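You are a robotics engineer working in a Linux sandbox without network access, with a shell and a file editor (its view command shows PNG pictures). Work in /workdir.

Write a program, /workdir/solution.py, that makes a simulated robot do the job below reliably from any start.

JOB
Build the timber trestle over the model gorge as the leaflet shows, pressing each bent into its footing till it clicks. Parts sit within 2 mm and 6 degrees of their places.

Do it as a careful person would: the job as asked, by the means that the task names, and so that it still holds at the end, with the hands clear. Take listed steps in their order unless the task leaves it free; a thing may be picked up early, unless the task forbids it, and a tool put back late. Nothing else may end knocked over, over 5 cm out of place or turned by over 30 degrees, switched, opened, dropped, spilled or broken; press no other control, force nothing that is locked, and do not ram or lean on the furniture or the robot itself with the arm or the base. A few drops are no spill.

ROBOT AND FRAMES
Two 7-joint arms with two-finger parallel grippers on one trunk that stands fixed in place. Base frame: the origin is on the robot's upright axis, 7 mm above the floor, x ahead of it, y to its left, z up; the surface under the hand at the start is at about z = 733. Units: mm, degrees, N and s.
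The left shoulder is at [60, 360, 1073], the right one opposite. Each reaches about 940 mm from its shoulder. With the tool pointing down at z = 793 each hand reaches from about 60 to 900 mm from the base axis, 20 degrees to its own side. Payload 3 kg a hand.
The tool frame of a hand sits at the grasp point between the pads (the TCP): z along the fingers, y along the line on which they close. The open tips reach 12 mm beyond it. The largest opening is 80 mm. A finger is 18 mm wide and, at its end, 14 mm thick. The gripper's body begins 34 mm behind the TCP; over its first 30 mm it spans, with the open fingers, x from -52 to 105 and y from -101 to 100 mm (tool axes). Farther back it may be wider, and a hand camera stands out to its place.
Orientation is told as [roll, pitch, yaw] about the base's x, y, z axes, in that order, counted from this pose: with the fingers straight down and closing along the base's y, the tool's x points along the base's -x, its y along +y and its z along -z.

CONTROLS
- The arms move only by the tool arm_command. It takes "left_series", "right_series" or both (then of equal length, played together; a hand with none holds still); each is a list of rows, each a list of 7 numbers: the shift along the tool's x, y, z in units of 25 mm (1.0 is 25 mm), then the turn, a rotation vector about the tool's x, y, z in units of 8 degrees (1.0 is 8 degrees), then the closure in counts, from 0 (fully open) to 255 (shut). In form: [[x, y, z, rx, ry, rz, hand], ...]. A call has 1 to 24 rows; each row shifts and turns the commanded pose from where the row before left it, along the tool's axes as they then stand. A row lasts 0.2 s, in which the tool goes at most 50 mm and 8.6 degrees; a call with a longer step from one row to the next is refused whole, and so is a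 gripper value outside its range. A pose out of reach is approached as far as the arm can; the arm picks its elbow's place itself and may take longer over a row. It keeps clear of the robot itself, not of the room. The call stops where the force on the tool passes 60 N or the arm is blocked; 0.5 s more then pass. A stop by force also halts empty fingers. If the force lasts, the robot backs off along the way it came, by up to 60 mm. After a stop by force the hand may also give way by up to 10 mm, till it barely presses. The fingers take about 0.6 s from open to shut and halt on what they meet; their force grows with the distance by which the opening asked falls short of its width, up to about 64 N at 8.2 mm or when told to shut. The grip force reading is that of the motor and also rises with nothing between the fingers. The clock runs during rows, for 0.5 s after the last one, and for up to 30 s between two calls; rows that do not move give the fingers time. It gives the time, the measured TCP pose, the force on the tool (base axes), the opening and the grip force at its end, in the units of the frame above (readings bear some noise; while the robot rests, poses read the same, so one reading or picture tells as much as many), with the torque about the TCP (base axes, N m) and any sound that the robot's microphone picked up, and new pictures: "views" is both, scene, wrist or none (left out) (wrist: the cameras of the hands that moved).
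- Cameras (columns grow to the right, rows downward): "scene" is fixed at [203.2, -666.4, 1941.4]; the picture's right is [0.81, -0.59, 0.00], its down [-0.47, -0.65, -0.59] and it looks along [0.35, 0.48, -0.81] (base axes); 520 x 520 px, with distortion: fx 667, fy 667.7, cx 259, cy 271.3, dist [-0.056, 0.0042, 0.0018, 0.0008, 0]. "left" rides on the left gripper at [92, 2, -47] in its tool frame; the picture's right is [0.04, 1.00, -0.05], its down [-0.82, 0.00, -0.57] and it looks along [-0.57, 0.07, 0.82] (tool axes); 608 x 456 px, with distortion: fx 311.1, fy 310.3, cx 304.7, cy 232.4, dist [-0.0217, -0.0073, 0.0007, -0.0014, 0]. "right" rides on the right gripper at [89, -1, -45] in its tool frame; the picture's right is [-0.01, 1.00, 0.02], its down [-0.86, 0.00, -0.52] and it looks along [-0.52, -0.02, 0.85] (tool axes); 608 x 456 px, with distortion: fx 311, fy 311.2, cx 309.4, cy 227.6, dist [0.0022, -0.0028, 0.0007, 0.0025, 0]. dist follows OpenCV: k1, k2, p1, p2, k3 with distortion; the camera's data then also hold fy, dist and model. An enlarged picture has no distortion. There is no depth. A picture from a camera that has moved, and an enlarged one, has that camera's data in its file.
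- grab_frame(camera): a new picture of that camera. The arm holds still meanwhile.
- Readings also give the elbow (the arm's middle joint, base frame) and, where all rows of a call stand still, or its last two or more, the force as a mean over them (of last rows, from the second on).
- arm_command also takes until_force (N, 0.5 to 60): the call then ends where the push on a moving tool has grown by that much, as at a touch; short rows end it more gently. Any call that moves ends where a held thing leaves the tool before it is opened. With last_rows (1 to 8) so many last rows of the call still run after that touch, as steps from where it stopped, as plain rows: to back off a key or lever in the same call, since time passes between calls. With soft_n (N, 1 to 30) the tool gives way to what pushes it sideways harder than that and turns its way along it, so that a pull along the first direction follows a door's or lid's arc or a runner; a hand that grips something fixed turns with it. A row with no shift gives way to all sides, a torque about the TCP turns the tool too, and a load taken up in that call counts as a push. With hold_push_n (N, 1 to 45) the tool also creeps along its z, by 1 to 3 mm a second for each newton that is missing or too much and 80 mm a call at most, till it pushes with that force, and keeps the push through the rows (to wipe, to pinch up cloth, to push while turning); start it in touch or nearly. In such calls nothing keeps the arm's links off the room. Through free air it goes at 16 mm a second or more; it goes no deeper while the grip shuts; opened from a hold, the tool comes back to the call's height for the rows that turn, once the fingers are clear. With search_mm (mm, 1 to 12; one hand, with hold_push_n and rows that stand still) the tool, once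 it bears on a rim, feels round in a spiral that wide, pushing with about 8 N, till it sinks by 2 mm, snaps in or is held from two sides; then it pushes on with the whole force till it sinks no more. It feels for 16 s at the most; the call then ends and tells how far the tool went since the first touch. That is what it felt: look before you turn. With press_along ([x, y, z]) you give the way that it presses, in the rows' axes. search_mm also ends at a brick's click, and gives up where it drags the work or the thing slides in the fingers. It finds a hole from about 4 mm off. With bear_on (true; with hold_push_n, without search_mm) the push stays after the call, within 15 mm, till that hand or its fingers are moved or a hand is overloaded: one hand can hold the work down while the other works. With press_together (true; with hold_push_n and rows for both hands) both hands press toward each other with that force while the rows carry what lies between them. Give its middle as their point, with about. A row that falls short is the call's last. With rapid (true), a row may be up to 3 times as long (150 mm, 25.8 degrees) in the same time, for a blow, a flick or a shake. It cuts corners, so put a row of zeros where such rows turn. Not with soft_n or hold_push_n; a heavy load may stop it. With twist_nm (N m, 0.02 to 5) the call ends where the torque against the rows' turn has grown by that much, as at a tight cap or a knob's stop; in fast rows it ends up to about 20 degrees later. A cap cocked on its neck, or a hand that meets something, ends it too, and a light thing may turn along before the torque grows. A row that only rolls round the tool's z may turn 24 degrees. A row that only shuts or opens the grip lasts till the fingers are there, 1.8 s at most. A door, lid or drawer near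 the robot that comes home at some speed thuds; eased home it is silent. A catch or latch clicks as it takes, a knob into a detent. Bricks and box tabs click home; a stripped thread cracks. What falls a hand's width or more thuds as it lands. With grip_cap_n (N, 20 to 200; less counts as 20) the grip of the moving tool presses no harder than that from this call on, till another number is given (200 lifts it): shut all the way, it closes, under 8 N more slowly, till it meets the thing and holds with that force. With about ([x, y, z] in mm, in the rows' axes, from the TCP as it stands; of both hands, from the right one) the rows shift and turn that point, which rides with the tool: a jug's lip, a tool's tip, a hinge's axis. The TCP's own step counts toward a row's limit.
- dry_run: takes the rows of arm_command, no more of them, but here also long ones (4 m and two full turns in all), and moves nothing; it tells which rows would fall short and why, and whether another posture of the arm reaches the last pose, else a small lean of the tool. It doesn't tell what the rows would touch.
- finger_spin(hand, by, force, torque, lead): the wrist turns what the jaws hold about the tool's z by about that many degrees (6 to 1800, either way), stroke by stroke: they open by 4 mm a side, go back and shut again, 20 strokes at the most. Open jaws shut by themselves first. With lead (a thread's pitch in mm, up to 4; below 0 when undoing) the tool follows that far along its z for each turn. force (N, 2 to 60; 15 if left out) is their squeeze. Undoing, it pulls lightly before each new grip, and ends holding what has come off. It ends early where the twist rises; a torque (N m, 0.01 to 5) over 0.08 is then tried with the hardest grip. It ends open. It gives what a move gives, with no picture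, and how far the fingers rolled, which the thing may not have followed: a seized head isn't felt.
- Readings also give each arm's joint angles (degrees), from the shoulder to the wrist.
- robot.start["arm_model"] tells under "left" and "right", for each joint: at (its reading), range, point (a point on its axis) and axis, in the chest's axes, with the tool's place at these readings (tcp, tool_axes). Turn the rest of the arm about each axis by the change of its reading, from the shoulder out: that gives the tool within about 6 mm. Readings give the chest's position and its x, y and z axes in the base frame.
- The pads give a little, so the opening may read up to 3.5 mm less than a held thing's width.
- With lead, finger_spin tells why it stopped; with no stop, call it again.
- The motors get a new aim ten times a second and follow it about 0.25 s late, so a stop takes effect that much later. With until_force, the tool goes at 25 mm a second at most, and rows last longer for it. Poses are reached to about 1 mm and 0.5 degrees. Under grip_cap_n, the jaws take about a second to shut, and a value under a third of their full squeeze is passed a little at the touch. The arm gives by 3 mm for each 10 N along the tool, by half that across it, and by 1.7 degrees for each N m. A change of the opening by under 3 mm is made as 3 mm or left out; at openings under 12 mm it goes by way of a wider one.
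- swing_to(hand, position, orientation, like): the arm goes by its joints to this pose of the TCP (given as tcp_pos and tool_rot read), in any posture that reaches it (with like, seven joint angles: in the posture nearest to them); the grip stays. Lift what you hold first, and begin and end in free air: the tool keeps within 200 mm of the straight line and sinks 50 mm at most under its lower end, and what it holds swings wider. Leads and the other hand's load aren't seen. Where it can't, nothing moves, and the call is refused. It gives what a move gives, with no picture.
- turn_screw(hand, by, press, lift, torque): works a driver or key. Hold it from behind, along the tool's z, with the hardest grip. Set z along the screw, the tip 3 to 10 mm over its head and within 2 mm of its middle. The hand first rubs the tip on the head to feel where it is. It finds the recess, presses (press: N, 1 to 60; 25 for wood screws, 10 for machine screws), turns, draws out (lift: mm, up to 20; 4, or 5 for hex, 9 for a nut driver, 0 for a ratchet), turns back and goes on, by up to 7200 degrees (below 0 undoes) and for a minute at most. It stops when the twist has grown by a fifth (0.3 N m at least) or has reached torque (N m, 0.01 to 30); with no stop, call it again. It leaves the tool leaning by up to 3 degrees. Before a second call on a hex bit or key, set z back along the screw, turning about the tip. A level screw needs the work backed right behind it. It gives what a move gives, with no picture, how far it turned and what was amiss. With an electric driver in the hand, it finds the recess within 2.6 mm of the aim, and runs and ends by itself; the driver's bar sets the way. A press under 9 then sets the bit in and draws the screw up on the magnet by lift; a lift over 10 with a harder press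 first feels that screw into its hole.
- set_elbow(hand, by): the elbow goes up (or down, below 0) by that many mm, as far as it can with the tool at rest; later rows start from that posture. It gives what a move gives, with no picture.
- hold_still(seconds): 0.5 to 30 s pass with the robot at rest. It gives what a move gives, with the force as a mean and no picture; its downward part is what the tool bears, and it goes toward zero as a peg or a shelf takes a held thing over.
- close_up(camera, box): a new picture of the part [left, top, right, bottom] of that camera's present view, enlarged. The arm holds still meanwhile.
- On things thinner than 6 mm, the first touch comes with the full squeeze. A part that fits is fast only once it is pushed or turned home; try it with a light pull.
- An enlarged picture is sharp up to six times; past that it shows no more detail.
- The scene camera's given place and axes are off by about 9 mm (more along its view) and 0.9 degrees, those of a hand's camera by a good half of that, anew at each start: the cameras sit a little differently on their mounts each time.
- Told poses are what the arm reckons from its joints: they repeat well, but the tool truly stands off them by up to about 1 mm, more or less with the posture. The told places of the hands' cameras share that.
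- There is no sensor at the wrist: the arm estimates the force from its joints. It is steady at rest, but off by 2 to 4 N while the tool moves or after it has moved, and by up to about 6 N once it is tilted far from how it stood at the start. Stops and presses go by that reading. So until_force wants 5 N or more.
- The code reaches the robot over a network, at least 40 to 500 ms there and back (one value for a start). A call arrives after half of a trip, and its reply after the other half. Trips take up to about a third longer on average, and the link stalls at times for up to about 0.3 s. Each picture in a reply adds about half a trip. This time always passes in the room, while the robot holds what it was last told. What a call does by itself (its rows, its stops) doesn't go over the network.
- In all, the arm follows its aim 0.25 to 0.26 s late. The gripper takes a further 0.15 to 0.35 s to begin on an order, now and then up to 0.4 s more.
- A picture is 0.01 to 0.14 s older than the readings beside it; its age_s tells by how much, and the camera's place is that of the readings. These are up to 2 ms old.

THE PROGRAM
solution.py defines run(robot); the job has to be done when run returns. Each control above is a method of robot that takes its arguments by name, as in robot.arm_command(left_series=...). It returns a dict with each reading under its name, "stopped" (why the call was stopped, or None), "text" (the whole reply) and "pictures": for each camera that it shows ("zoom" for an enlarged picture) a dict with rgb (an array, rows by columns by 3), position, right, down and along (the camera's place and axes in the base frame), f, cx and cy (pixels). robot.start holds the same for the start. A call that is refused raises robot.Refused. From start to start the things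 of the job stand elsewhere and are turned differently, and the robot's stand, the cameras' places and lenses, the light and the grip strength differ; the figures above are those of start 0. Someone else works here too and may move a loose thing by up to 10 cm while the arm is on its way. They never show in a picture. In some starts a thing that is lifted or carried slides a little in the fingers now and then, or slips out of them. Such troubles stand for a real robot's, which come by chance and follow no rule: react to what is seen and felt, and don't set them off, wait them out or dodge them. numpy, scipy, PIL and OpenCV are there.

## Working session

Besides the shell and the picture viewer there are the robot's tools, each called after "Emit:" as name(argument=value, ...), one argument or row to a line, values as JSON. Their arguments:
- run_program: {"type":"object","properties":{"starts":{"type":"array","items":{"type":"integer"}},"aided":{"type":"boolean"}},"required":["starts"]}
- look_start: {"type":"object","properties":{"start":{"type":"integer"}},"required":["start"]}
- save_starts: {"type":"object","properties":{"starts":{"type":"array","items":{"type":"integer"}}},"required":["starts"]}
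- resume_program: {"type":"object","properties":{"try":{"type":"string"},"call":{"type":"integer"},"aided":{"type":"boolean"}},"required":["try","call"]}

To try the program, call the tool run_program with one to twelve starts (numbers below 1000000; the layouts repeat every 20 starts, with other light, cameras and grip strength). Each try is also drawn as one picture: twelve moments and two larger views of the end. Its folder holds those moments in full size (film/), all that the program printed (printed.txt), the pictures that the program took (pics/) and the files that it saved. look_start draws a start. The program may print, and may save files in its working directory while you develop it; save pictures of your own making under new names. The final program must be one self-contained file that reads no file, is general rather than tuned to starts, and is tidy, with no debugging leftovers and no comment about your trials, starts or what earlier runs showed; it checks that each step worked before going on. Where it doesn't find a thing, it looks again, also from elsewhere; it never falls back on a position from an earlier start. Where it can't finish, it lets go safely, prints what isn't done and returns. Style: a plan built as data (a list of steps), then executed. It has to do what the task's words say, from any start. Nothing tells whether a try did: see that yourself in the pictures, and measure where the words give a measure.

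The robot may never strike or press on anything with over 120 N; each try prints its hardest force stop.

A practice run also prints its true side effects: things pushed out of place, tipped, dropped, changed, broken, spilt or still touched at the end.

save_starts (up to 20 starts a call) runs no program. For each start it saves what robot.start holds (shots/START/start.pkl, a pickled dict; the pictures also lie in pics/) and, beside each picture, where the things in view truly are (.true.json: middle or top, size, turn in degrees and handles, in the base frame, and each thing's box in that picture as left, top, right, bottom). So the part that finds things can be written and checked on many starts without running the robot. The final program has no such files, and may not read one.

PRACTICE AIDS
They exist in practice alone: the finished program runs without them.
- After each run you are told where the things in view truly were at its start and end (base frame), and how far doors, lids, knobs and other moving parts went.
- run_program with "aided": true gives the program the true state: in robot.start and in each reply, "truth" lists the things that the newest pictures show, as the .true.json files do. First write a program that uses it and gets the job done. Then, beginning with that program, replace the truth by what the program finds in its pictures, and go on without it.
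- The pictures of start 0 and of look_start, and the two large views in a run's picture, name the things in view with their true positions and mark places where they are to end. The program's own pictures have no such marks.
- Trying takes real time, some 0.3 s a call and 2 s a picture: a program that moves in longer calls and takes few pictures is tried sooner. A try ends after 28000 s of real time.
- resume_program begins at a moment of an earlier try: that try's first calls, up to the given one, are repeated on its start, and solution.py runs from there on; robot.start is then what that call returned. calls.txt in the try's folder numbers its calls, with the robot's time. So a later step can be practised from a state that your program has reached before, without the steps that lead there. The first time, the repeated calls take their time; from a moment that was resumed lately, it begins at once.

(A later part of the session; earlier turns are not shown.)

```bash
cd /workdir && sed -n 1000,1400p solution.py
```

```text
    askew: bool = False
    sure: bool = False
    built: bool = False
    doubt: float = NEAR

    @property
    def middle(self):
        return apply(self.at, self.kind.shape.middle)

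    @property
    def corners(self):
        return apply(self.at, self.kind.hull.corners)

    def misfit(self, goal, within=np.inf):
        """How far its underside, as far as that is within a distance of its middle, lies beside and above the goal."""
        corners = self.kind.hull.corners
        off = apply(self.at - goal, corners[corners[:, 2] < 0.1].clip(-within, within))
        return np.linalg.norm(off[:, :2].mean(0)), off[:, 2].max()

    def overlaps(self, other):
        """Whether the two go deeper into each other than errors and the pegs of a built part allow."""
        return any(a.kind.hull.distance(apply(inverse(a.at) @ b.at, b.kind.skin)).min() < (-5 if other.built else -1.5)
                   or a.kind.hull.distance(apply(inverse(a.at), [b.middle]))[0] < 0
                   for a, b in ((self, other), (other, self)))


class Relief:
    """The height of whatever stands on each square millimetre in front of the robot."""
    CORNER, SIZE = np.array([150, -750]), np.array([1100, 1500])

    def __init__(self, heights):
        self.heights = np.full(self.SIZE, heights, np.float32)
        self._widened = {}

    def cells(self, points):
        return (points[:, :2] - self.CORNER).round().astype(int).clip(0, self.SIZE - 1)

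    def add(self, shapes, at):
        self._widened = {}
        for solid in (apply(at, solid) for shape in shapes for solid in shape.solids):
            cells = self.cells(solid.reshape(-1, 3))
            window = tuple(slice(a, b + 1) for a, b in zip(cells.min(0), cells.max(0)))
            planes = faces(solid)
            rise = np.where(np.abs(planes[:, 2]) < 1e-6, 1e-6, planes[:, 2])
            cuts = -((np.moveaxis(np.mgrid[window], 0, -1) + self.CORNER) @ planes[:, :2].T + planes[:, 3]) / rise
            top, bottom = cuts[..., rise > 0].min(2), cuts[..., rise < 0].max(2)
            self.heights[window] = np.maximum(self.heights[window], np.where(top > bottom, top, 0))

    def clearance(self, points, margin):
        """How far the lowest of the points is above everything within the margin around it."""
        if margin not in self._widened:
            self._widened[margin] = cv2.dilate(self.heights, disc(margin))
        return (points[:, 2] - self._widened[margin][tuple(self.cells(points).T)]).min()


class Site:
    """The gorge on its board, the leaflet, the parts, and the heights of whatever else stands about."""

    def __init__(self, at, scale):
        self.at, self.scale = at, scale
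        self.kinds = make_kinds(scale)
        self.gorge, self.bulk = gorge_shape(scale), gorge_bulk(scale)
        self.board = Shape([scale * fixture_solids()[0]], drawn=0)
        self.holders = [Shape([scale * solid for solid in holder], drawn=0) for holder in holder_solids()]
        self.table = at[2, 3] - BOARD_THICKNESS * scale
        self.leaflet = None
        self.parts, self.mistaken = [], []
        self.drifts = [np.zeros(6)] * 2
        self.clutter = Relief(self.table - 50)
        self.ground = self.lay_ground()

    def lay_ground(self):
        ground = Relief(self.table)
        ground.add([self.gorge, Shape([self.scale * solid for solid in fixture_solids()], drawn=0)], self.at)
        ground.add([self.leaflet] if self.leaflet else [], np.eye(4))
        return ground

    def move(self, at):
        """The board has slid, and all that is on it."""
        for part in self.parts:
            if self.off_board([part.middle[:2]])[0] < 0:
                part.at, part.sure = at @ inverse(self.at) @ part.at, False
        self.at, self.drifts = at, [np.zeros(6)] * 2
        self.ground = self.lay_ground()

    @property
    def drift(self):
        """The shift and turn by which the latest pictures show the board to have crept."""
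        return np.median(self.drifts[-5:], 0) * (1, 1, 0, 0, 0, 1)

    def point(self, x, y, z=0.0):
        return apply(self.at, self.scale * np.array([x, y, z], float))

    def place(self, step):
        return pose(self.point(*step.place), self.at[:3, :3])

    def off_board(self, spots):
        """How far (x, y) spots lie outside the board; negative on it."""
        local = apply(inverse(self.at), np.c_[spots, np.zeros(len(spots))])
        return np.maximum(self.board.low - local, local - self.board.high)[:, :2].max(1)

    def clear_of_shelf(self, points):
        return not np.any((points[:, 0] > self.at[0, 3] - 40) & (points[:, 2] > self.table + HEADROOM))

    def add_leaflet(self, at, scale):
        self.leaflet = Shape([apply(at, scale * slab([(-3, -5), (185, -5), (185, 249), (143.5, 249)], -200, 200))], drawn=0)
        self.ground = self.lay_ground()

    def covers(self, but=None):
        return [(self.bulk, self.at, -0.5), (self.leaflet, np.eye(4), 0.0),
                *[(holder, self.at, -0.6) for holder in self.holders],
                *[(part.kind.hull, part.at, -0.2) for part in self.parts if part is not but]]

    def relief(self, but=None, more=()):
        relief = Relief(self.ground.heights)
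        for part in [*self.parts, *more]:
            if part is not but:
                relief.add([part.kind.hull], part.at)
        return relief

    def loose(self, kind):
        return [part for part in self.parts if part.kind is kind and not part.built]

    def built_in(self, step):
        return next((part for part in self.parts if part.built and gap(part.at, self.place(step))[0] < 1), None)

    def lacks(self, kind):
        return sum(part.kind is kind for part in self.parts) < kind.count

    def unbuilt(self, kind):
        return kind.count - sum(part.kind is kind and part.built for part in self.parts)

    def over_gorge(self, part):
        return np.all(np.abs(apply(inverse(self.at), part.middle)[:2]) < self.gorge.high[:2] + 5)

    def search(self, kind, views, askew=False, but=None):
        """A search for parts of a kind by what has their colour and is unlike the bare board. Askew ones may be darker."""
        board, masks = apply(self.at, grid((*self.board.middle[:2], 0), (115, 290, 0), 8)), []
        colour = COLOURS[kind.colour] + askew * np.array([(-0.4, 0, 0), (0.4, 0, 0.04)])
        for view in views:
            masks.append(view.likeness(*colour))
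            if len(bare := board[view.sees(board, self.covers())]) > 60:
                masks[-1] *= 1 - view.likeness(view.tone(bare) - view.grey, (0.36, 0.04, 0.06))
        return Search(kind.sketch, kind.core, views, masks, self.covers(but))

    def fitted(self, kind, search, guesses, askew=False):
        """Parts fitted to the pictures from the guesses, but for those that lie inside something else."""
        turn, parts = np.degrees(2 / kind.shape.radius), []
        leeway = (2.5, 2.5, 2.5, *np.degrees(2 / kind.shape.radii)) if askew else (2, 2, 0.7, 0.2 * turn, 0.2 * turn, turn)
        for guess in guesses:
            at, fit = fit_part(kind, search.views, guess, leeway, (4, 2.5, 1.5, 1, 0.7), self.covers(), 5 if askew else 1,
                               guess @ pose(kind.shape.middle) if askew else None, lengthwise=50)
            if kind.socket and abs(lean(at) - 90) < 35 and socket_is_opposite(kind, search.views, at, self.covers()):
                at = at @ shift(z=kind.shape.high[2]) @ turned(x=180)
            inside = min(shape.distance(apply(inverse(there) @ at, kind.skin)).min()
                         for shape, there in ((self.bulk, self.at), (self.board, self.at), (self.leaflet, np.eye(4))))
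            part = Part(kind, at, fit, search.rate(at[None])[0], askew)
            if (min(inside, part.corners[:, 2].min() - self.table) > -4 and min(fit.score, part.tint) > 0.4
                    and not any(map(part.overlaps, self.parts))):
                parts.append(part)
        return parts

    def resting(self, kind, search, middle, half, rests):
        """Poses in which a part of a kind may be lying flat on the board or the table."""
        spots = grid(middle[:2], half, 4)
        outside = self.off_board(spots)
        raised = kind.raised * np.all(np.abs(spots - self.point(*np.mean(TRACK_STAND, 0))[:2]) < (22, 70), 1)
        places = np.r_[np.c_[spots, np.full(len(spots), self.table)][outside > 0],
                       np.c_[spots, self.at[2, 3] + raised][outside < 4]]
        turn = np.degrees(2 / kind.shape.radius)
        guesses = []
        for rest in rests:
            some = search.promising(places + apply(rest, kind.core.mean(0)) * (0, 0, 1))
            sweep = 360 / len(kind.twins) if rest is kind.rests[0] else 360
            turns = [turned(z=yaw) @ rest for yaw in np.arange(0, sweep, 2 * turn)]
            guesses += search.find(turns, places[some], 2.5, (2, 2, 0, 0, 0, turn), 2 if kind.raised else 6)
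        return guesses

    def leaning(self, kind, search, middle, half):
        """Poses in which a part of a kind may be lying any way round. A long one is also tried slid and rolled."""
        points = grid((*middle[:2], self.table + 60), (*half, 58), 5)
        points = points[search.promising(points)]
        points = points[self.board.distance(apply(inverse(self.at), points)) > 2]
        turns = [pose(turn=R) @ pose(-kind.core.mean(0)) for R in Rotation.random(2500, random_state=0).as_matrix()]
        guesses = search.find(turns, np.random.default_rng(0).permutation(points)[:400], 3, (2, 2, 3, 6, 6, 6), 8)
        if guesses and (length := kind.shape.radius) > 3 * kind.shape.radii[1]:
            turns = [guess @ shift(y=y) @ turned(y=roll) for guess in guesses
                     for y in np.arange(-0.8 * length, 0.8 * length, 8) for roll in range(-90, 90, 15)]
            turns = [turn for turn in turns if apply(turn, kind.hull.corners)[:, 2].min() > self.table - 12]
            guesses = search.find(turns or guesses, grid((0, 0, 0), (4, 4, 4), 4), 2.5, (2, 2, 2, *[150 / length] * 3), 6)
            guesses += [guess @ shift(z=kind.sketch.high[2]) @ turned(y=180) for guess in guesses]
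        return guesses

    def candidates(self, kind, views, middle, half, thorough):
        search = self.search(kind, views)
        usual = len(kind.rests) if kind.shape.radius < 26 else 1
        flat = self.resting(kind, search, middle, half, kind.rests[:usual])
        found = self.fitted(kind, search, flat)

        def unclear():
            return thorough and not any(part.fit.score > 0.7 for part in found)

        if unclear():
            fallen = self.resting(kind, search, middle, half, kind.rests[usual:])
            found += self.fitted(kind, search, fallen)
            if unclear():
                search = self.search(kind, views, askew=True)
                found += self.fitted(kind, search, flat + fallen + self.leaning(kind, search, middle, half), askew=True)
        return found

    def find_parts(self, views, middle, half, wanted=None):
        """Find the loose parts within a region anew. Those of the wanted kind may lie any way round."""
        former = [part for part in self.parts if not part.built and np.all(np.abs(part.corners - middle)[:, :2] < half)]
        self.parts = [part for part in self.parts if part not in former]
        known = len(self.parts)
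        for colour in ("sleepers", "light timber", "dark timber", "red", "stone"):
            hints = [again for part in former if part.kind.colour == colour
                     for again in self.fitted(part.kind, self.search(part.kind, views, part.askew), [part.at], part.askew)]
            if wanted and wanted.colour != colour:
                self.admit([part for part in hints if part.fit.score > 0.55])
            while self.admit(hints + [part for kind in self.kinds.values() if kind.colour == colour and self.lacks(kind)
                                      for part in self.candidates(kind, views, middle, half, kind is wanted)]):
                pass
        return self.parts[known:]

    def admit(self, candidates):
        """Take on the best candidate, and further ones as long as they are clear. True if any was taken."""
        known = len(self.parts)
        for part in sorted(candidates, key=self.belief, reverse=True):
            if self.lacks(part.kind) and not any(map(part.overlaps, self.parts)):
                if len(self.parts) > known and part.fit.score < 0.62:
                    break
                self.parts.append(part)
        return len(self.parts) > known

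    def belief(self, part):
        """The evidence for a part; less if it is askew, or where a closer look has already shown that none is there."""
        mistakes = sum(np.linalg.norm(part.middle - other.middle) < 15 for other in self.mistaken)
        return part.fit.evidence * part.tint ** 2 * (0.85 if part.askew else 1) / 4 ** mistakes

    def find_clutter(self, views):
        """Beside the board, a column is taken up as far as no picture shows the bare table through it."""
        spots = grid(self.at[:2, 3], (400, 650), 6)
        spots = np.c_[spots, np.full(len(spots), self.table)]
        apart = np.sort([self.off_board(spots[:, :2]), self.leaflet.distance(spots),
                         *[part.kind.hull.distance(apply(inverse(part.at), spots)) for part in self.parts]], 0)
        spots = spots[(apart[0] > 15) & (apart[0] + apart[1] > 85)]
        levels = np.arange(6, 170, 12)
        blocked, free = np.zeros((2, len(levels), len(spots)), bool)
        for view in views:
            shown = spots[view.sees(spots, self.covers()[:2]) & (spots[:, 0] < self.at[0, 3] + 100)]
            tone = view.tone(shown) - view.grey
            plain = np.linalg.norm(view.tones(1.2) - view.tones(3.5), axis=2) < 0.035
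            plain &= cv2.blur(view.likeness(tone, (0.9, 0.07, 0.1)), (3, 3)) > 0.5
            bare = cv2.morphologyEx(cv2.medianBlur(np.uint8(plain), 3), cv2.MORPH_OPEN, disc(round(view.f / 18))) > 0
            for k, level in enumerate(levels):
                points = spots + (0, 0, level)
                seen, through = view.sees(points, self.covers()[:2]), view.read(bare, points)
                free[k] |= seen & through
                blocked[k] |= seen & ~through
        heights = 12 * np.cumprod(~free, 0).sum(0) * blocked[0]
        self.clutter.add([Shape([block(7, 7, 0, h, spot)], drawn=0) for spot, h in zip(spots, heights) if h > 36],
                         shift(z=self.table))


# ---------------------------------------------------------------- choosing grasps

# Where on the pads (tool x, z) a grip's point may lie, and the price of that.
PAD_SPOTS = (((0, 3), 0), ((0, 6), 1), ((0, 8.5), 3), ((-3.5, 6.5), 2.5), ((3.5, 6.5), 2.5),
             ((-5.5, 8.5), 6), ((5.5, 8.5), 6), ((-7, 10), 10), ((7, 10), 10))
# Angles by which the closing fingers may turn a part that cannot be taken squarely.
TWISTS = (-45, -30, -15, 15, 30, 45)
# Room between each open finger and the part, and its price.
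GAPS = ((6.0, 0), (4.0, 1.5), (2.5, 5), (1.6, 14))
RELEASE_GAP = 2.5
# The price of coming within (sideways, vertical) mm of something.
FINGER_ROOM = (((0, 0.6), np.inf), ((1, 0.6), 25), ((2, 0.6), 6), ((4, 0.6), 2), ((0, 2), 2.5))
BODY_ROOM = (((3, 2), np.inf), ((7, 5), 15), ((14, 12), 5))
CLUTTER_ROOM = (((0, -40), 60), ((4, 0), 30), ((14, 10), 12))
DETOUR_PRICE, DEAREST = 30, 250


@lru_cache(None)
def finger_points(opening):
    return skin(finger_solids(opening), 3)


@lru_cache(None)
def body_points(arm):
    return skin(body_solids(arm.mount), 9)


@lru_cache(None)
def hand_shape(arm, opening):
    return Shape(finger_solids(opening) + body_solids(arm.mount), drawn=0)


@dataclass
class Grasp:
    """hold: the tool's pose in the part's frame; twist: how the part turns as it is gripped; goal: where it goes."""
    price: float
    arm: Arm
    part: Part
    hold: np.ndarray
    twist: np.ndarray
    width: float
    opening: float
    rough: bool
    goal: np.ndarray = None
    usual_hold: np.ndarray = None

    @property
    def take(self):
        return self.part.at @ self.twist @ self.hold

    @property
    def put(self):
        return self.goal @ self.hold

    def holds(self):
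        return self.arm.opening > 3 if self.rough else -3.6 < self.arm.opening - self.width < 2


def ways_to_hold(part, arms, relief, rough):
    """Grasps on a part as it lies, priced by its grips alone. Rough ones twist it or take it by its corners."""
    up = part.at[2, :3]
    pads = [(price, turned(y=angle) @ shift(-x, 0, -depth))
            for angle in range(-70, 71, 5) for (x, depth), price in PAD_SPOTS]
    for grip, angle in itertools.product(part.kind.grips, (0, *TWISTS)):
        if rough != (grip.corners or angle != 0) or abs(angle) * grip.width > (0 if grip.corners else 950):
            continue
        twist = pose(grip.point) @ turned(*angle * up) @ pose(-grip.point)
        room = [relief.clearance(apply(part.at @ T, part.kind.skin), 0) for T in (twist, np.eye(4))]
        if abs(grip.axis @ up) > 0.8 or room[0] < min(room[1], 0) - 1:
            continue
        span = (grip.width + 18 * np.sin(np.radians(abs(angle)))) / np.cos(np.radians(angle))
        for y in (grip.axis, -grip.axis):
            z = unit((up @ y) * y - up)
            frame = pose(grip.point, np.c_[np.cross(y, z), y, z])
            for (price, pad), arm in itertools.product(pads, arms):
                yield Grasp(grip.cost + price + 0.5 * abs(angle), arm, part, frame @ pad, twist, grip.width, span, rough)


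def nearness(relief, points, room):
    total = 0
    for (margin, lift), price in room:
        if total < np.inf and relief.clearance(points, margin) < lift:
            total += price
    return total


def crowding(site, relief, arm, tool, openings):
    """The price of a tool pose by what the hand comes near to, and the best of the openings (price, mm) there."""
    body = apply(tool, body_points(arm))
    price, best = nearness(relief, body, BODY_ROOM), (np.inf, FULL_OPENING)
    for extra, opening in openings:
        if price + extra < best[0]:
            best = min(best, (price + extra + nearness(relief, apply(tool, finger_points(opening)), FINGER_ROOM), opening))
    return best[0] + (best[0] < np.inf and nearness(site.clutter, body, CLUTTER_ROOM)), best[1]


def plan_grasps(site, relief, arms, part, goals, rough=False, limit=DEAREST):
    """The cheapest grasps that take a part from where it lies to one of the goals (price, pose)."""
    options, grasps = list(ways_to_hold(part, arms, relief, rough)), []
    extras, places = (np.array(column) for column in zip(*goals))
    totals = np.zeros((len(options), len(goals)))
    for arm in arms:
        some = [k for k, grasp in enumerate(options) if grasp.arm is arm]
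        takes, holds = (np.reshape([getattr(options[k], name) for k in some], (-1, 1, 4, 4)) for name in ("take", "hold"))
        totals[some] = np.c_[[options[k].price for k in some]] + arm.effort(takes) + extras + arm.effort(places @ holds)
    for k in np.argsort(totals.min(1)):
        grasp, arm = options[k], options[k].arm
        if totals[k].min() >= limit:
            break
        start, grasp.opening = crowding(site, relief, arm, grasp.take, [
            (extra, grasp.opening + 2 * room) for room, extra in GAPS if grasp.opening + 2 * room < FULL_OPENING])
        if (start + totals[k].min() >= limit
                or hand_shape(arm, grasp.width).distance(apply(inverse(grasp.hold), part.kind.skin)).min() < -0.8):
            continue
        grasp.price, release = limit, [(0, min(grasp.width + 2 * RELEASE_GAP, FULL_OPENING))]
        for n in np.argsort(totals[k]):
            if start + totals[k, n] < grasp.price:
                price = start + totals[k, n] + crowding(site, relief, arm, places[n] @ grasp.hold, release)[0]
                if price < grasp.price:
                    grasp.price, grasp.goal = price, places[n]
        if grasp.price < limit:
            grasps = sorted([*grasps, grasp], key=lambda one: one.price)[:40]
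            limit = grasps[-1].price if len(grasps) == 40 else limit
    return grasps


def free_spot(site, relief, arms, kind):
    """A spot in front of the board with room for a part and the fingers; in reach of both arms, or else the first."""
    radius = kind.shape.radius
    patch = apply(pose(turn=site.at[:3, :3]), grid((0, 0, 0), (25 + (radius if radius < 100 else 25), 25 + radius, 0), 5))
    spots = grid((site.point(-255, 0)[0], 0, site.table), (70, 300, 0), 10)
    tools = np.array([pose(spot) @ DOWN for spot in spots])
    for spot in spots[np.lexsort([0.4 * np.abs(spots[:, 1]) - spots[:, 0], *[~arm.reaches(tools) for arm in arms[::-1]]])]:
        if relief.clearance(spot + patch, 4) > -1 and site.clutter.clearance(grid(spot, (130, 130, 0), 10), 4) > -40:
            return spot
    raise Failure("there is no room to set a part down")
```

```bash
cd /workdir && sed -n 1400,1760p solution.py
```

```text
    raise Failure("there is no room to set a part down")


def resting_goals(site, spot, part):
    """Poses (price, pose) on a spot, from which the part falls upright, or else onto a side."""
    kind, up = part.kind, part.at[2, :3]
    spot = pose(spot, site.at[:3, :3])
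    goals = []
    for rest in kind.rests:
        upright = rest is kind.rests[0]
        x, y, z = np.ptp(apply(rest, kind.hull.corners), axis=0)
        for face in [rest] if upright else [rest @ twin for twin in kind.twins]:
            angle = np.degrees(np.arccos(np.clip(face[2, :3] @ up, -1, 1)))
            if angle > 110 or lean(rest) > min(110, lean(part.at) + 45):
                continue
            for fall in np.arange(0, min(angle + 1, 0.9 * np.degrees(np.arctan2(min(x, y), z))), 7.5):
                tipped = kind.grounded(face @ turned(*fall * unit(np.cross(up, face[2, :3]))))
                goals += [(DETOUR_PRICE * (1 if upright else 3.5) + 0.4 * fall + 2 * abs(np.sin(np.radians(yaw))),
                           spot @ turned(z=yaw) @ tipped) for yaw in range(0, 360, 180 if kind.shape.radius > 100 else 45)]
    return goals


def plan_detours(site, relief, arms, part, limit):
    """The cheapest grasps that take a part to a free spot."""
    if limit <= DETOUR_PRICE:
        return []
    nearest = sorted(arms, key=lambda arm: np.linalg.norm(arm.shoulder - part.middle))
    goals = resting_goals(site, free_spot(site, relief, nearest, part.kind), part)
    grasps = plan_grasps(site, relief, arms, part, goals, False, limit)
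    if (limit := grasps[0].price + 5 if grasps else limit) > DETOUR_PRICE + 20:
        grasps += plan_grasps(site, relief, arms, part, goals, True, limit)
    return sorted(grasps, key=lambda grasp: grasp.price)


def plan_moves(site, arms, part, goal, standing=()):
    """Grasps for a part: straight to its goal, or to a free spot where that is easier. Other parts may be standing."""
    relief = site.relief(part, standing)
    grasps = plan_grasps(site, relief, arms, part, [(0, goal @ twin) for twin in part.kind.twins])
    grasps += plan_detours(site, relief, arms, part, grasps[0].price + 5 if grasps else DEAREST)
    return sorted(grasps, key=lambda grasp: grasp.price)


# ---------------------------------------------------------------- the plan

@dataclass
class Step:
    """An action on a part whose place is given in the gorge's frame. There it sinks `depth` into a slot or over a peg.

    beside: the checks of the parts that it comes to lie on or against.
    """
    action: str
    part: str
    place: tuple
    depth: float
    beside: tuple = ()

    def __str__(self):
        y = round(self.place[1])
        return f"{self.action} the {self.part} {'on the left' if y > 0 else 'on the right' if y < 0 else 'in the middle'}"


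def make_plan(barrels):
    """The leaflet's steps; barrels are the (x, y) at which its view from above shows them.

    Before them, loose parts that the growing trestle would shut in are moved clear. Each bent is pressed home. Each
    other part is checked, and again before something is fitted on or beside it. The stringers are set a hair apart.
    """
    bents = [
        Step("fit", "tall bent", (0, 0, 12), 4.5),
        *[Step("fit", "medium bent", (0, y, 26), 4.5) for y in (-50, 50)],
        *[Step("fit", "short bent", (0, y, 46), 4.5) for y in (-100, 100)],
    ]
    abutments = [Step("fit", "abutment", (0, y, 66), 4.5) for y in (139, -139)]
    stringers = [Step("fit", "stringer", (0, y, 84), 3.5) for y in (100.1, -0.2, -100.3)]
    track = [Step("fit", "track", (0, 0, 93), 3.0)]
    platforms = [Step("fit", "platform", (x, y, 84), 3.5) for x, y in barrels]
    plan = [step for bent in bents for step in (bent, replace(bent, action="press"))]
    for below, layer in itertools.pairwise([[], abutments, stringers, track, platforms]):
        for k, fit in enumerate(layer):
            fit.beside = tuple(replace(other, action="check") for other in below + layer[:k]
                               if abs(other.place[1] - fit.place[1]) < 110)
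            plan += [*[check for check in fit.beside if check != plan[-1]], fit, replace(fit, action="check")]
    clearing = [replace(layer[-1], action="clear") for layer in (track, abutments, stringers, platforms)]
    return [*clearing, *plan, *plan[-1].beside]


# ---------------------------------------------------------------- measuring the gorge and the cameras

@dataclass
class Sighting:
    """The pose of a gorge of the usual scale in a camera, and the pose of that camera as it was told."""
    arm: Arm
    told: np.ndarray
    seen_as: np.ndarray
    weight: float


def reconcile(sightings, arms):
    """The gorge's pose and scale that agree best with the sightings. Corrects the cameras' mounts to match."""
    first = sightings[0].told @ sightings[0].seen_as
    pivot = np.array([0, 0, 35])

    def unpack(values):
        return (pose(first[:3, 3] + values[:3]) @ turned(z=heading(first) + values[3]), USUAL_SCALE + values[4] / 100,
                {arm: nudged(np.eye(4), six) for arm, six in zip(arms, values[5:].reshape(2, 6))})

    def misfits(values):
        at, scale, corrections = unpack(values)
        rows = [values[4:] / np.r_[3, [3, 3, 8, 0.5, 0.5, 0.5] * 2]]
        for one in sightings:
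            expected = inverse(one.told @ corrections[one.arm]) @ at
            offset = apply(one.seen_as, pivot * USUAL_SCALE) * scale / USUAL_SCALE - apply(expected, pivot * scale)
            turn = spin_of(one.seen_as[:3, :3] @ expected[:3, :3].T)
            rows.append(one.weight * np.r_[offset, turn] / (0.35, 0.35, 0.7, 0.25, 0.25, 0.08))
        return np.concatenate(rows)

    at, scale, corrections = unpack(least_squares(misfits, np.zeros(17), loss="soft_l1", f_scale=1.5).x)
    for arm in arms:
        arm.correction = corrections[arm]
    return at, scale


def spot_gorge(view, middle, half, yaws, slack):
    """The pose in which a gorge of the usual scale fits the picture best, and its score."""
    shape = gorge_shape(USUAL_SCALE)
    ray = unit(middle - view.at[:3, 3])
    places = np.concatenate([grid(middle + depth * ray, (*half[:2], 0), 1.5 * slack)
                             for depth in np.arange(-half[2], half[2] + 1, 5 * slack)])
    grass = view.likeness(*COLOURS["grass"])
    green = cv2.blur(grass, (round(view.f / 6),) * 2)
    guesses = Search(shape, USUAL_SCALE * GRASS, [view], [grass]).find(
        [turned(z=yaw) for yaw in yaws], places[view.read(green, places) > 0.2], slack, (1.5, 1.5, 3, 0.2, 0.2, 0.6))
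    fits = [fit_pose(shape, [view], guess, (2.5, 2.5, 5, 0.7, 0.7, 1), (2.5, 2, 1.5, 1, 0.7, 0.5), tries=6)
            for guess in guesses]
    return max(((at, fit.score) for at, fit in fits), key=lambda found: found[1], default=(None, 0))


def spot_barrels(view, leaflet):
    """The end (x, y) of each medium bent that is red in the leaflet's view from above; None if that is unclear."""
    ends = [[(x, y) for x in (-29, 29)] for y in (50, -50)]
    redness = view.tones(2.0)[..., 1]
    red = np.array([[view.read(redness, apply(leaflet @ PLAN_VIEW, PLAN_SCALE * grid((x, y, 0), (6, 6, 0), 1))).max()
                     for x, y in pair] for pair in ends])
    return [pair[k] for pair, k in zip(ends, red.argmax(1))] if np.ptp(red, axis=1).min() > 0.15 else None


# ---------------------------------------------------------------- looking round

# The left hand's views, which the right one mirrors. For calibrating: the y on the gorge that the camera faces,
# and the tool's yaw, pitch and roll. For surveying: where the camera stands and what it faces, in the gorge's frame.
CALIBRATION_VIEWS = ((30, -45, 14, 0), (-100, 0, 0, 0), (30, 0, -10, -22), (30, 40, -15, 0), (180, 0, 0, 0),
                     (30, 0, 0, 0), (30, -20, 10, 15))
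SURVEY_VIEWS = (((-190, 90, 370), (-30, 170, 0)), ((-170, 340, 370), (-30, 250, 0)), ((60, 260, 370), (0, 150, 0)))


class Surveyor:
    """Moves the hands through free air and finds out where things are."""

    def __init__(self, robot):
        self.clicks = []
        self.left, self.right = self.arms = [Arm(robot, name, self.clicks) for name in ("left", "right")]
        self.busy = set(self.arms)
        self.site = None
        self.sightings = []

    def route(self, arm, target, load=None, but=None):
        """The corners of a way up, across and down that clears everything, also with a load (points, tool axes).

        It goes across as high as its higher end if the arm can do that. None if the arm has no way.
        """
        needed = min(arm.aim[2, 3], target[2, 3])
        if self.site:
            points = np.r_[finger_points(round(arm.opening)), body_points(arm), np.zeros((1, 3)) if load is None else load]
            relief = self.site.relief(but)
            np.maximum(np.maximum(relief.heights, self.site.clutter.heights), self.site.point(0, 0, 76)[2], relief.heights)
            needed = max(needed, *(T[2, 3] + 12 - relief.clearance(apply(T, points), 7) for T in arm.line(arm.aim, target, 10)))
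        for height in (max(needed, arm.aim[2, 3], target[2, 3]), needed + 40, needed):
            corners = [*(shift(z=height - T[2, 3]) @ T for T in (arm.aim, target) if height - T[2, 3] > 1), target]
            hands = (apply(T, body_points(arm)) for T in arm.path(*corners))
            if (not self.site or all(map(self.site.clear_of_shelf, hands))) and arm.can_follow(*corners):
                return corners
        return None

    def travel(self, arm, target, load=None, but=None):
        self.make_room(arm, empty=load is None)
        if not (corners := self.route(arm, target, load, but)):
            raise Setback(f"the {arm.name} arm has no way there")
        self.busy.add(arm)
        arm.go(*corners, step=45 if load is None else 25, rest=3)

    def park(self, arm):
        """Take an arm off to its own side, and undo the twist that it gathers as it works."""
        if corners := self.route(arm, arm.park):
            arm.go(*corners)
        else:
            with suppress(Setback):
                arm.go(shift(z=max(PARK[2] - arm.aim[2, 3], 0)) @ arm.aim)
        if not corners or arm.wound > 15:
            arm.unwind()
        self.busy.discard(arm)

    def make_room(self, arm, empty=True):
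        """Park the other arm; and this one for a moment, if it is empty and much twisted."""
        for other in self.busy - {arm}:
            self.park(other)
        if empty and arm.wound > 45:
            self.park(arm)

    def free_air(self, arm, tool):
        hand = apply(tool, np.r_[body_points(arm), finger_points(FULL_OPENING)])
        return not self.site or (self.site.ground.clearance(hand, 14) > 35 and self.site.clutter.clearance(hand, 14) > 0)

    def look(self, arm, tools, points=None):
        """A picture of the points from the first of the tool poses that the arm gets to."""
        self.make_room(arm)
        arm.set_opening(FULL_OPENING)
        for tool in tools:
            if self.free_air(arm, tool) and arm.reaches(tool):
                with suppress(Setback):
                    self.travel(arm, tool)
                    break
        return arm.shoot(points)

    def look_from(self, arm, eye, target, points=None):
        tools = (tool for retreat in arm.retreats(eye) for tool in arm.view_poses(eye + retreat, target)[:8:4])
        return self.look(arm, tools, points)

    def find_gorge(self):
        for x, y in ((700, 0), (700, 250), (700, -250), (520, 0)):
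            arm, middle = self.left if y >= 0 else self.right, np.array([x, y, 750])
            view = self.look_from(arm, middle + (-200, 0, 365), middle + (40, 0, 0))
            at, score = spot_gorge(view, middle, (170, 280, 40), np.arange(-20, 21, 2), 2)
            if score > 0.4:
                self.site, self.sightings = Site(pose(at[:3, 3]) @ turned(z=heading(at)), USUAL_SCALE), []
                if self.calibrate(self.left) and self.calibrate(self.right):
                    return
        raise Failure("the gorge was not found")

    def calibrate(self, arm):
        """Look at the gorge from several sides, to learn where it is and how the camera sits on this hand."""
        greys = []
        for y, yaw, pitch, roll in CALIBRATION_VIEWS:
            site = self.site
            tool = arm.facing(site.point(0, arm.side * y, 30), 250, arm.side * yaw, pitch, arm.side * roll)
            view = self.look(arm, (pose(retreat) @ tool for retreat in arm.retreats(tool[:3, 3])),
                             apply(site.at, site.scale * RIMS * (2.2, 1.1, 1)))
            view.grey = view.tone(apply(site.at, site.scale * GRASS * (0.6, 1, 1))) - COLOURS["grass"][0]
            middle = view.at[:3, 3] + (site.at[:3, 3] - view.at[:3, 3]) * USUAL_SCALE / site.scale
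            at, score = spot_gorge(view, middle, (15, 15, 18), heading(site.at) + np.arange(-3, 4), 1.2)
            if score > 0.6:
                self.sightings.append(Sighting(arm, view.told, inverse(view.at) @ at, score ** 2))
                self.site = Site(*reconcile(self.sightings, self.arms))
                greys.append(view.tone(apply(at, USUAL_SCALE * RIMS)))
                arm.grey = np.median(greys, 0)
            if len(greys) == 5:
                break
        return len(greys) >= 4

    def read_leaflet(self):
        """Notes where the leaflet stands, and returns the places of the barrels in its view from above."""
        site, shape = self.site, leaflet_shape(1.0)
        for arm, eye in ((self.right, (-80, -60, 340)), (self.left, (-60, 20, 320)), (self.right, (-150, -150, 400))):
            view = self.look_from(arm, site.point(*eye), site.point(170, -40, 40))
            places = np.concatenate([grid(site.point(170, 0, z), (130, 200, 0), 6) for z in range(-26, 7, 8)])
            search = Search(shape, apply(PLAN_VIEW, PLAN_SCALE * GRASS * (1, 1, 0)), [view], [view.likeness(*COLOURS["grass"])])
            for guess in search.find([turned(z=yaw) for yaw in range(-20, 21, 2)], places, 4, (3, 3, 4, 0, 0, 1), 2):
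                at, fit = fit_pose(shape, [view], guess, (4, 4, 6, 0.1, 0.3, 1), (6, 4, 3, 2), tries=6)
                if fit.score > 0.68 and (barrels := spot_barrels(arm.shoot(apply(at, shape.solids[1][0])), at)):
                    eye = view.at[:3, 3]
                    scale = (site.table + SHEET_FOOT - eye[2]) / (at[2, 3] - eye[2])
                    site.add_leaflet(pose(eye + scale * (at[:3, 3] - eye), at[:3, :3]), scale)
                    return barrels
        raise Failure("the leaflet could not be read")

    def survey(self, wanted=None, turn=0):
        """Look over the whole table. Each turn looks from other places."""
        site, views = self.site, []
        for arm in sorted(self.arms, key=lambda arm: arm not in self.busy):
            for eye, target in SURVEY_VIEWS:
                eye, target = (site.point(x, arm.side * y, z) for x, y, z in (eye, target))
                views.append(self.look_from(arm, eye + apply(turned(z=130 * turn), (50 * (turn > 0), 0, 0)), target))
        site.find_parts(views, site.point(-20, 0), (380, 580), wanted)
        return views

    def views_round(self, points, count, turn=0):
        """Enlarged pictures of the points from up to three sides."""
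        middle = (points.min(0) + points.max(0)) / 2
        arm = max(self.arms, key=lambda arm: arm.side * middle[1] + 300 * (arm in self.busy))
        height = max(self.site.table + 290, middle[2] + 200) - middle[2]
        return [self.look_from(arm, middle + apply(turned(z=35 * turn), (x, arm.side * y, height)), middle, points)
                for x, y in ((-110, -70), (-50, 140), (70, 30))[:count]]

    def inspect(self, part, turn):
        """Look closely at where a part is believed to be, and find the loose parts there anew."""
        site, middle, half = self.site, part.middle, part.kind.shape.radius + part.doubt
        points = block(2 * half, 2 * half, site.table, max(site.table + 40, middle[2]), middle).reshape(-1, 3)
        found = site.find_parts(self.views_round(points, 3, turn), middle, (half, half), part.kind)
        for other in found:
            other.sure = (other.kind.colour == part.kind.colour and part.doubt == NEAR and other.fit.score > 0.55 - 0.02 * turn
                          and np.abs(other.middle - middle)[:2].max() < half - 5)
        if not any(other.kind is part.kind and (other.sure or part.doubt == FAR) for other in found):
            site.mistaken.append(part)

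    def locate(self, kind, count=1):
        """The loose parts of a kind whose poses are known from close by; at least that many."""
        site = self.site
        for turn in range(10 + count):
            if len(sure := [part for part in site.loose(kind) if part.sure]) >= count:
                return sure
            part = max((part for part in site.loose(kind) if not part.sure), key=site.belief, default=None)
            if part and turn - count not in (2, 6):
                self.inspect(part, turn)
            else:
                self.survey(kind, turn + 1)
        raise Failure(f"a loose {kind.name} was not found")

    def follow_board(self):
        """Look whether the board has slid."""
        site = self.site
        turns, places = [turned(z=heading(site.at) + yaw) for yaw in range(-8, 9)], grid(site.at[:3, 3], (45, 45, 0), 2)
        for turn in range(3):
            views = self.views_round(apply(site.at, site.gorge.corners), 2, turn)
            search = Search(site.gorge, site.scale * GRASS, views, [view.likeness(*COLOURS["grass"]) for view in views])
            fits = [fit_pose(site.gorge, views, guess, (3, 3, 0, 0, 0, 0.8), (4, 2.5, 1.5, 1), site.covers()[1:], tries=6)
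                    for guess in (site.at, *search.find(turns, places, 1.5, (1.5, 1.5, 0, 0, 0, 0.6)))]
            at, fit = max(fits, key=lambda found: found[1].score)
            if fit.score > 0.55:
                if np.any(np.greater(gap(at, site.at), (1.5, 0.4))):
                    site.move(at)
                return
        raise Failure("the gorge is no longer where it was")

    def align(self, view, but):
        """Correct a picture's pose by the gorge and what is built on it."""
        site = self.site
        pivot, covers = site.at @ shift(z=60), [*site.covers(but)[1:], (but.kind.hull, but.at, 1.5)]
        things = [(site.gorge, site.at), *[(part.kind.shape, part.at) for part in site.parts if part.built and part is not but]]
        sights = [(view, shape, [cover for cover in [(site.gorge, site.at, -0.4), *covers] if cover[1] is not at])
                  for shape, at in things]

        def camera(values):
            return pivot @ inverse(nudged(pivot, values)) @ view.at

        def fit_from(start):
            return fit_edges(sights, lambda values: [inverse(camera(values)) @ at for _, at in things],
                             (0.8, 0.8, 0.6, 0.12, 0.12, 0.2), (2.2, 1.5, 1, 0.7, 0.5), start, 200)

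        fit = fit_from(site.drift)
        for angle in (0, 180, 60, 240, 120, 300):
            if fit.score < 0.54:
                other = fit_from(site.drift + np.r_[apply(turned(z=angle), (2, 0, 0)), 0, 0, 0])
                fit = other if other.score > fit.score + 0.04 else fit
        if fit.score > 0.42:
            site.drifts.append(fit.values)
            view.at, view.wobble = camera(fit.values), 0.05
        else:
            view.at = camera(site.drift)

    def watch(self, arm, part):
        """The other arm, brought to where its camera sees the part under this hand from a second side."""
        other, middle = self.left if arm is self.right else self.right, part.middle
```

```bash
cd /workdir && sed -n 1760,2140p solution.py
```

```text
        other, middle = self.left if arm is self.right else self.right, part.middle
        if other in self.busy:
            return other
        shape, covers = part.kind.shape, [*self.site.covers(part), (hand_shape(arm, round(arm.opening)), arm.at, 2.0)]
        telling = np.flatnonzero(shape.lengths < 120)[::3]
        own = unit((arm.at @ arm.mount)[:3, 3] - middle)
        forearm = np.linspace(apply(arm.at, (0, 0, -WRIST_LENGTH)), arm.shoulder, 12)

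        def outlook(eye):
            points = apply(part.at, shape.points[shape.edges_seen(apply(inverse(part.at), eye), telling)])
            hidden = np.any([cover.hides(apply(inverse(at), eye), apply(inverse(at), points), grow)
                             for cover, at, grow in covers], 0)
            return np.sum(~hidden) * (min(np.linalg.norm(np.cross(unit(eye - middle), own)), 0.7) - (eye - middle)[0] / 2000)

        def clear(tool):
            hand = hand_shape(other, FULL_OPENING)
            return (hand.distance(apply(inverse(tool) @ arm.at, body_points(arm))).min() > 50
                    and hand.distance(apply(inverse(tool), forearm)).min() > 140)

        ways = [apply(turned(z=-other.side * azimuth) @ turned(y=rise), (-1, 0, 0))
                for azimuth in range(10, 101, 15) for rise in (30, 42)]
        ways.sort(key=lambda way: -outlook(middle + 400 * way))
        eyes = [middle + distance * way for way in ways for distance in (370, 420, 480)]
        for tool in (tool for eye in eyes for tool in other.view_poses(eye, middle)[:2]):
            corners = self.free_air(other, tool) and clear(tool) and self.route(other, tool)
            if corners and all(map(clear, other.path(*corners))):
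                self.busy.add(other)
                other.set_opening(FULL_OPENING)
                other.go(*corners, rest=4)
                return other
        raise Setback("the other hand cannot get a view of it")

    def views_under(self, arm, part):
        """Aligned pictures of a part in or under a hand: by that hand and, end by end, by the other."""
        other = self.watch(arm, part)
        skin = part.kind.skin[np.argsort(part.kind.skin[:, 1])]
        views = [other.shoot(apply(part.at, piece), 16) for piece in np.array_split(skin, int(np.ptp(skin[:, 1]) / 110) + 1)[::2]]
        for view in views:
            view.covers.append((hand_shape(arm, round(arm.opening)), arm.at, 1.5))
        views.append(arm.shoot(apply(part.at, skin.clip(-80, 80)), 25))
        for view in views:
            self.align(view, part)
        return views


# ---------------------------------------------------------------- building

# Shifts with which a part is offered to its place, one after the other.
OFFERS = ((0, 0), (0, 0), (0, 0), (-0.6, 0.5), (0.6, -0.5), (-0.6, -0.5), (0.6, 0.5))


class Builder(Surveyor):
    """Takes the parts and builds them in."""

    def __init__(self, robot):
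        super().__init__(robot)
        self.plan, self.tried, self.setbacks = [], [], 0
        self.held = None

    # Taking, carrying and setting down

    def first_possible(self, grasps):
        """The cheapest of the grasps that the arm can go through with. Those like one already tried cost more."""
        for grasp in grasps:
            grasp.price += sum(20 * np.all(np.less(gap(grasp.take, take), (3, 12))) for take in self.tried)
        for grasp in sorted(grasps, key=lambda grasp: grasp.price):
            above = shift(z=100) @ grasp.take
            self.make_room(grasp.arm)
            if grasp.arm.can_follow(above, grasp.take, above, shift(z=40) @ grasp.put, shift(z=-8) @ grasp.put):
                return grasp
        return None

    def look_again(self, grasp):
        """From just above a part, check that it is still there and refine its pose."""
        arm, part, kind, covers = grasp.arm, grasp.part, grasp.part.kind, self.site.covers(grasp.part)
        arm.set_opening(FULL_OPENING)
        for rise in (50, 100, 160):
            tool = shift(z=rise) @ grasp.take
            if rise > 100 and not arm.can_follow(tool):
                return
            self.travel(arm, tool)
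            view = arm.shoot(part.corners, 12)
            if view.sees(apply(part.at, kind.core), covers).mean() > 0.2:
                turn = np.degrees(1 / kind.shape.radius)
                at, fit = fit_part(kind, [view], part.at, (1, 1, 0.3, 0.2 * turn, 0.2 * turn, turn),
                                   (2.5, 1.5, 1, 0.6), covers, tries=3)
                if fit.score < 0.45:
                    part.doubt = FAR
                    raise Setback("it is no longer where it was")
                part.at = at
                return

    def pick(self, grasp):
        arm = grasp.arm
        grasp.part.sure = False
        self.tried.append(grasp.take)
        self.look_again(grasp)
        take = grasp.take
        way = unit((0, 0, 1) - take[2, 1] * take[:3, 1])
        arm.set_opening(grasp.opening)
        arm.settle(pose(22 * way) @ take)
        if not arm.go(pose(20 * way) @ take, take, step=4, rest=1, until_force=9):
            arm.go(pose(50 * way) @ arm.aim)
            raise Setback("the fingers met something")
        arm.move_fingers(0)
        grasp.usual_hold = grasp.hold = grasp.hold @ pose(apply(inverse(take), arm.at[:3, 3]) * (1, 0, 1))
        if not grasp.holds() or not arm.go(shift(z=14) @ arm.aim, step=4, until_force=18):
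            arm.move_fingers(max(grasp.opening, arm.opening + 2 * RELEASE_GAP))
            arm.go(pose(50 * way) @ arm.aim, step=15)
            raise Setback("it did not come up with the fingers")
        self.held = grasp
        self.check_hold()

    def check_hold(self):
        grasp = self.held
        grasp.part.at = grasp.arm.at @ inverse(grasp.hold)
        if not grasp.holds():
            raise Setback("it slipped in the fingers")

    def carry(self, rise):
        """Bring the part over its goal, with room to spare in case it turns in the fingers."""
        grasp, part = self.held, self.held.part
        load = apply(inverse(grasp.hold), part.kind.skin)
        load = np.concatenate([apply(turned(y=angle), load) for angle in (-6, 6)])
        self.travel(grasp.arm, shift(z=rise + part.kind.shape.radius / 10) @ grasp.put, load, part)
        self.check_hold()

    def release(self):
        """Ease the grip, open the fingers and lift them off; then shut them, to feel that the part has stayed behind."""
        grasp, arm, part = self.held, self.held.arm, self.held.part
        part.at = arm.at @ inverse(grasp.hold)
        clear = max(50, part.corners[:, 2].max() + 30 - arm.at[2, 3])
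        for opening in (arm.opening + 1.3, max(grasp.width, arm.opening) + 2 * RELEASE_GAP):
            arm.move_fingers(opening)
        arm.go(*[shift(z=rise) @ arm.aim for rise in (3, 8, 14, 22, 34, clear)])
        arm.move_fingers(0)
        if not arm.empty:
            raise Setback("it clings to a finger")
        self.held = None

    def set_down(self):
        """Put the part on the table."""
        grasp = self.held
        self.carry(12)
        grasp.arm.settle(shift(z=10) @ grasp.put)
        grasp.arm.lower(grasp.put, 6)
        self.release()
        grasp.part.askew = False

    def let_go(self):
        """Lower whatever the hand still has onto a free spot. If it is gone, it will be looked for below the hand."""
        if not self.held:
            return
        site, grasp, arm, part = self.site, self.held, self.held.arm, self.held.part
        part.at, part.doubt = arm.at @ inverse(grasp.hold), FAR
        arm.move_fingers(0)
        if arm.empty:
            self.held = None
            return
        relief, load = site.relief(part), apply(inverse(grasp.hold), part.kind.skin)
        spot = free_spot(site, relief, sorted(self.arms, key=lambda other: other is not arm), part.kind)
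        tools = [(price, goal @ grasp.hold) for price, goal in resting_goals(site, spot, part)]
        tools = [(price + arm.effort(tool) + crowding(site, relief, arm, tool, [(0, grasp.width)])[0], tool)
                 for price, tool in tools]
        tools = (tool for price, tool in sorted(tools, key=lambda option: option[0])
                 if price < DEAREST and self.route(arm, shift(z=30) @ tool, load + (0, 0, 15), part))
        tool = next(tools, tool_pose(spot + (0, 0, max(FINGER_TIP, load[:, 2].max()))))
        self.travel(arm, shift(z=30) @ tool, load + (0, 0, 15), part)
        arm.lower(tool, 6)
        self.release()
        part.doubt = NEAR

    # Building in

    def see_hold(self):
        """Measure where the part in the fingers is against the gorge, and so how it is held; if enough of it shows."""
        self.check_hold()
        grasp, arm, part, kind = self.held, self.held.arm, self.held.part, self.held.part.kind
        views, covers = self.views_under(arm, part), self.site.covers(part)
        turn = np.degrees(1 / min(kind.shape.radius, 50))

        def fit_held(hold):
            return fit_part(kind, views, arm.at @ inverse(hold), (1.5, 0.7, 1.5, 0.6 * turn, 2 * turn, 0.8 * turn),
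                            (3, 2, 1.2, 0.7, 0.5), covers, pivot=arm.at @ shift(z=PAD_MIDDLE))

        at, fit = fit_held(grasp.usual_hold)
        if sum(fit.counts) < 60:
            return
        slides = np.random.default_rng(0).normal(size=(50, 6)) * (1, 0, 0.6, 0, turn, 0) * np.c_[np.linspace(1.5, 7, 50)]
        holds = [*(roll @ grasp.hold for roll in kind.rolls), *(grasp.hold @ nudged(np.eye(4), slide) for slide in slides)]
        for k, hold in enumerate(holds):
            if fit.score < 0.72 - 0.004 * k:
                other_at, other = fit_held(hold)
                if other.score > max(fit.score + 0.05, 0.48) and other.evidence > fit.evidence + 12:
                    at, fit, grasp.usual_hold = other_at, other, inverse(other_at) @ arm.at
        if fit.score < 0.42:
            raise Setback("it cannot be made out in the fingers")
        part.at, grasp.hold = at, inverse(at) @ arm.at

    def line_up(self, height):
        """Bring the part to a height over its goal, as the cameras see the two."""
        grasp, arm = self.held, self.held.arm
        for _ in range(4):
            before = grasp.put
            self.see_hold()
            if np.all(np.less(gap(shift(z=height) @ grasp.put, arm.at), (1.5, 1))) and gap(before, grasp.put)[0] < 0.6:
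                return
            room, _ = crowding(self.site, self.site.relief(grasp.part), arm, shift(z=1.5) @ grasp.put, [(0, grasp.width + 2)])
            if arm.effort(grasp.put, 718) + room == np.inf:
                raise Setback("it has slid too far in the fingers")
            if gap(grasp.put, arm.at)[1] > 4:
                self.carry(height + 6)
            else:
                arm.settle(shift(z=height) @ grasp.put)

    def seat(self, step):
        """Lower the part into its place. Each try allows for how the last ones strayed. True if it has gone in."""
        grasp, arm, depth = self.held, self.held.arm, step.depth * self.site.scale
        self.carry(depth + 8)
        self.clicks.clear()
        stray = np.zeros(2)
        for tries, offer in enumerate(OFFERS, 1):
            self.line_up(depth + 2)
            target = shift(*(offer - stray)) @ grasp.put
            arm.lower(target, 6)
            stray += ((arm.at - target)[:2, 3].clip(-1.5, 1.5) - stray) / min(tries, 2)
            if depth - 2.2 < arm.at[2, 3] - target[2, 3] < depth + 1:
                arm.lower(target, 11)
            if self.clicks:
                return True
            self.see_hold()
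            aside, above = grasp.part.misfit(grasp.goal, 30)
            if above < depth - 1.3 and aside < (2 if above < 1 else 1.3):
                return True
            arm.go(shift(z=depth + 7) @ arm.aim, step=2, rest=3)
        return False

    def press_home(self, bent):
        """Press on the top of a bent with the shut fingers, held straight down."""
        top = apply(bent.at, (0, 0, bent.kind.shape.high[2] + FINGER_TIP))
        options = [(arm, tool_pose(top, heading(bent.at) + yaw)) for arm in self.arms for yaw in (0, 180)]
        arm, tool = min(options, key=lambda one: one[0].effort(one[1]) + np.dot(gap(one[1], one[0].aim), (0.02, 0.03)))
        arm.set_opening(0)
        self.travel(arm, shift(z=12) @ tool)
        arm.settle(shift(z=4) @ tool)
        arm.press(tool)
        arm.go(shift(z=45) @ arm.aim, step=12)

    def sits_right(self, part, arm):
        """Look from two sides whether a built part under that hand is in its place."""
        site, kind, turn = self.site, part.kind, np.degrees(1 / part.kind.shape.radius)
        arm.move_fingers(FULL_OPENING)
        views = self.views_under(arm, part)
        at, fit = fit_part(kind, views, part.at, (1, 1, 1, turn, turn, turn), (2.5, 1.5, 0.8, 0.5), site.covers(part), 8)
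        tint = site.search(kind, views, askew=True, but=part).rate(at[None])[0]
        misfit = [*Part(kind, at).misfit(part.at), gap(at, part.at)[1]]
        return fit.score > 0.45 and tint > 0.12 and np.all(np.less(misfit, (2.5, 1.8, 5)))

    # The actions of the plan. Each returns whether its step is done.

    def clear(self, step):
        """Move the loose parts of a kind to a free spot, if the trestle would later keep the hands from them."""
        site, kind = self.site, self.site.kinds[step.part]
        fits = [other for other in self.plan if other.action == "fit"]
        standing = [Part(site.kinds[other.part], site.place(other)) for other in fits[:fits.index(replace(step, action="fit"))]]

        def near(part):
            return min(np.linalg.norm((part.middle - other.middle)[:2]) for other in standing) < 150

        if not site.lacks(kind) and all(part.fit.score > 0.6 and not near(part) for part in site.loose(kind)):
            return True
        for part in filter(near, self.locate(kind, kind.count)):
            later = min((grasp.price for grasp in plan_moves(site, self.arms, part, site.place(step), standing)), default=DEAREST)
            if grasp := self.first_possible(plan_detours(site, site.relief(part), self.arms, part, later - 10)):
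                self.pick(grasp)
                self.set_down()
                return False
        return True

    def fit(self, step):
        """Take a part of the right kind and build it in; if need be, first put it where it is easier to take.

        After a setback all loose ones are looked for, and one that has come to lie on the gorge is taken first.
        """
        site, kind, goal = self.site, self.site.kinds[step.part], self.site.place(step)
        parts = self.locate(kind, site.unbuilt(kind) if self.setbacks else 1)
        parts = [part for part in parts if site.over_gorge(part)] or parts
        grasp = self.first_possible([grasp for part in parts for grasp in plan_moves(site, self.arms, part, goal)])
        if not grasp:
            site.mistaken += parts
            site.parts = [part for part in site.parts if part not in parts]
            raise Setback("no hand can take it")
        self.pick(grasp)
        if gap(grasp.goal, goal)[0] > 1:
            self.set_down()
            return False
        if not self.seat(step):
            self.let_go()
            for check in step.beside:
                self.execute(check)
            raise Setback("it does not go in")
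        self.release()
        grasp.part.at, grasp.part.built = grasp.goal, True
        return True

    def press(self, step):
        """Press a bent into its footing until it clicks. If no click is heard, look whether it is home."""
        for _ in range(2):
            if (bent := self.site.built_in(step)) and not self.clicks:
                self.press_home(bent)
        return bool(bent and self.clicks) or self.check(step)

    def check(self, step):
        """Look whether a part sits in its place, if need be a second time from elsewhere. Fit it anew if not."""
        part = self.site.built_in(step)
        if not part:
            self.fit(step)
            return False
        above = part.middle + (0, 0, part.kind.shape.middle[2] + 65)
        looks = [(arm, tool_pose(above, heading(self.site.at) + yaw, -8)) for arm in self.arms for yaw in (0, -35, 35)]
        looks.sort(key=lambda look: look[0].effort(look[1]))
        looks[:0] = [(arm, arm.aim) for arm in self.arms if np.linalg.norm(arm.aim[:3, 3] - above) < 45]
        for arm, tool in looks[:2]:
            if tool is not arm.aim:
                self.travel(arm, tool)
            if self.sits_right(part, arm):
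                return True
        part.built, part.askew = False, True
        raise Setback("it does not sit right")

    def execute(self, step):
        self.tried, self.setbacks, troubled = [], 0, False
        for _ in range(14):
            try:
                if troubled:
                    self.let_go()
                    self.follow_board()
                    troubled = False
                if np.linalg.norm(self.site.drift * (1, 1, 0, 0, 0, 2)) > 0.9:
                    self.site.move(nudged(self.site.at, self.site.drift))
                if getattr(self, step.action)(step):
                    return
            except Setback as setback:
                print(f"Setback ({step}): {setback}.")
                self.setbacks, troubled = self.setbacks + 1, True
        raise Failure(f"it was not possible to {step}")

    def build(self):
        self.find_gorge()
        self.plan = make_plan(self.read_leaflet())
        self.site.find_clutter(self.survey())
        while self.plan:
            self.execute(self.plan[0])
            del self.plan[0]

    def withdraw(self):
        """Put down what is still held, and take the hands clear."""
        for _ in range(3):
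            with suppress(Setback, Failure):
                self.let_go()
        for arm in list(self.busy):
            with suppress(Setback):
                self.park(arm)


def run(robot):
    builder = Builder(robot)
    try:
        builder.build()
        print("The trestle is built.")
    except (Setback, Failure) as failure:
        print(f"Stopped: {failure}. Not done: {'; '.join(map(str, builder.plan)) or 'the whole trestle'}.")
    finally:
        builder.withdraw()
```

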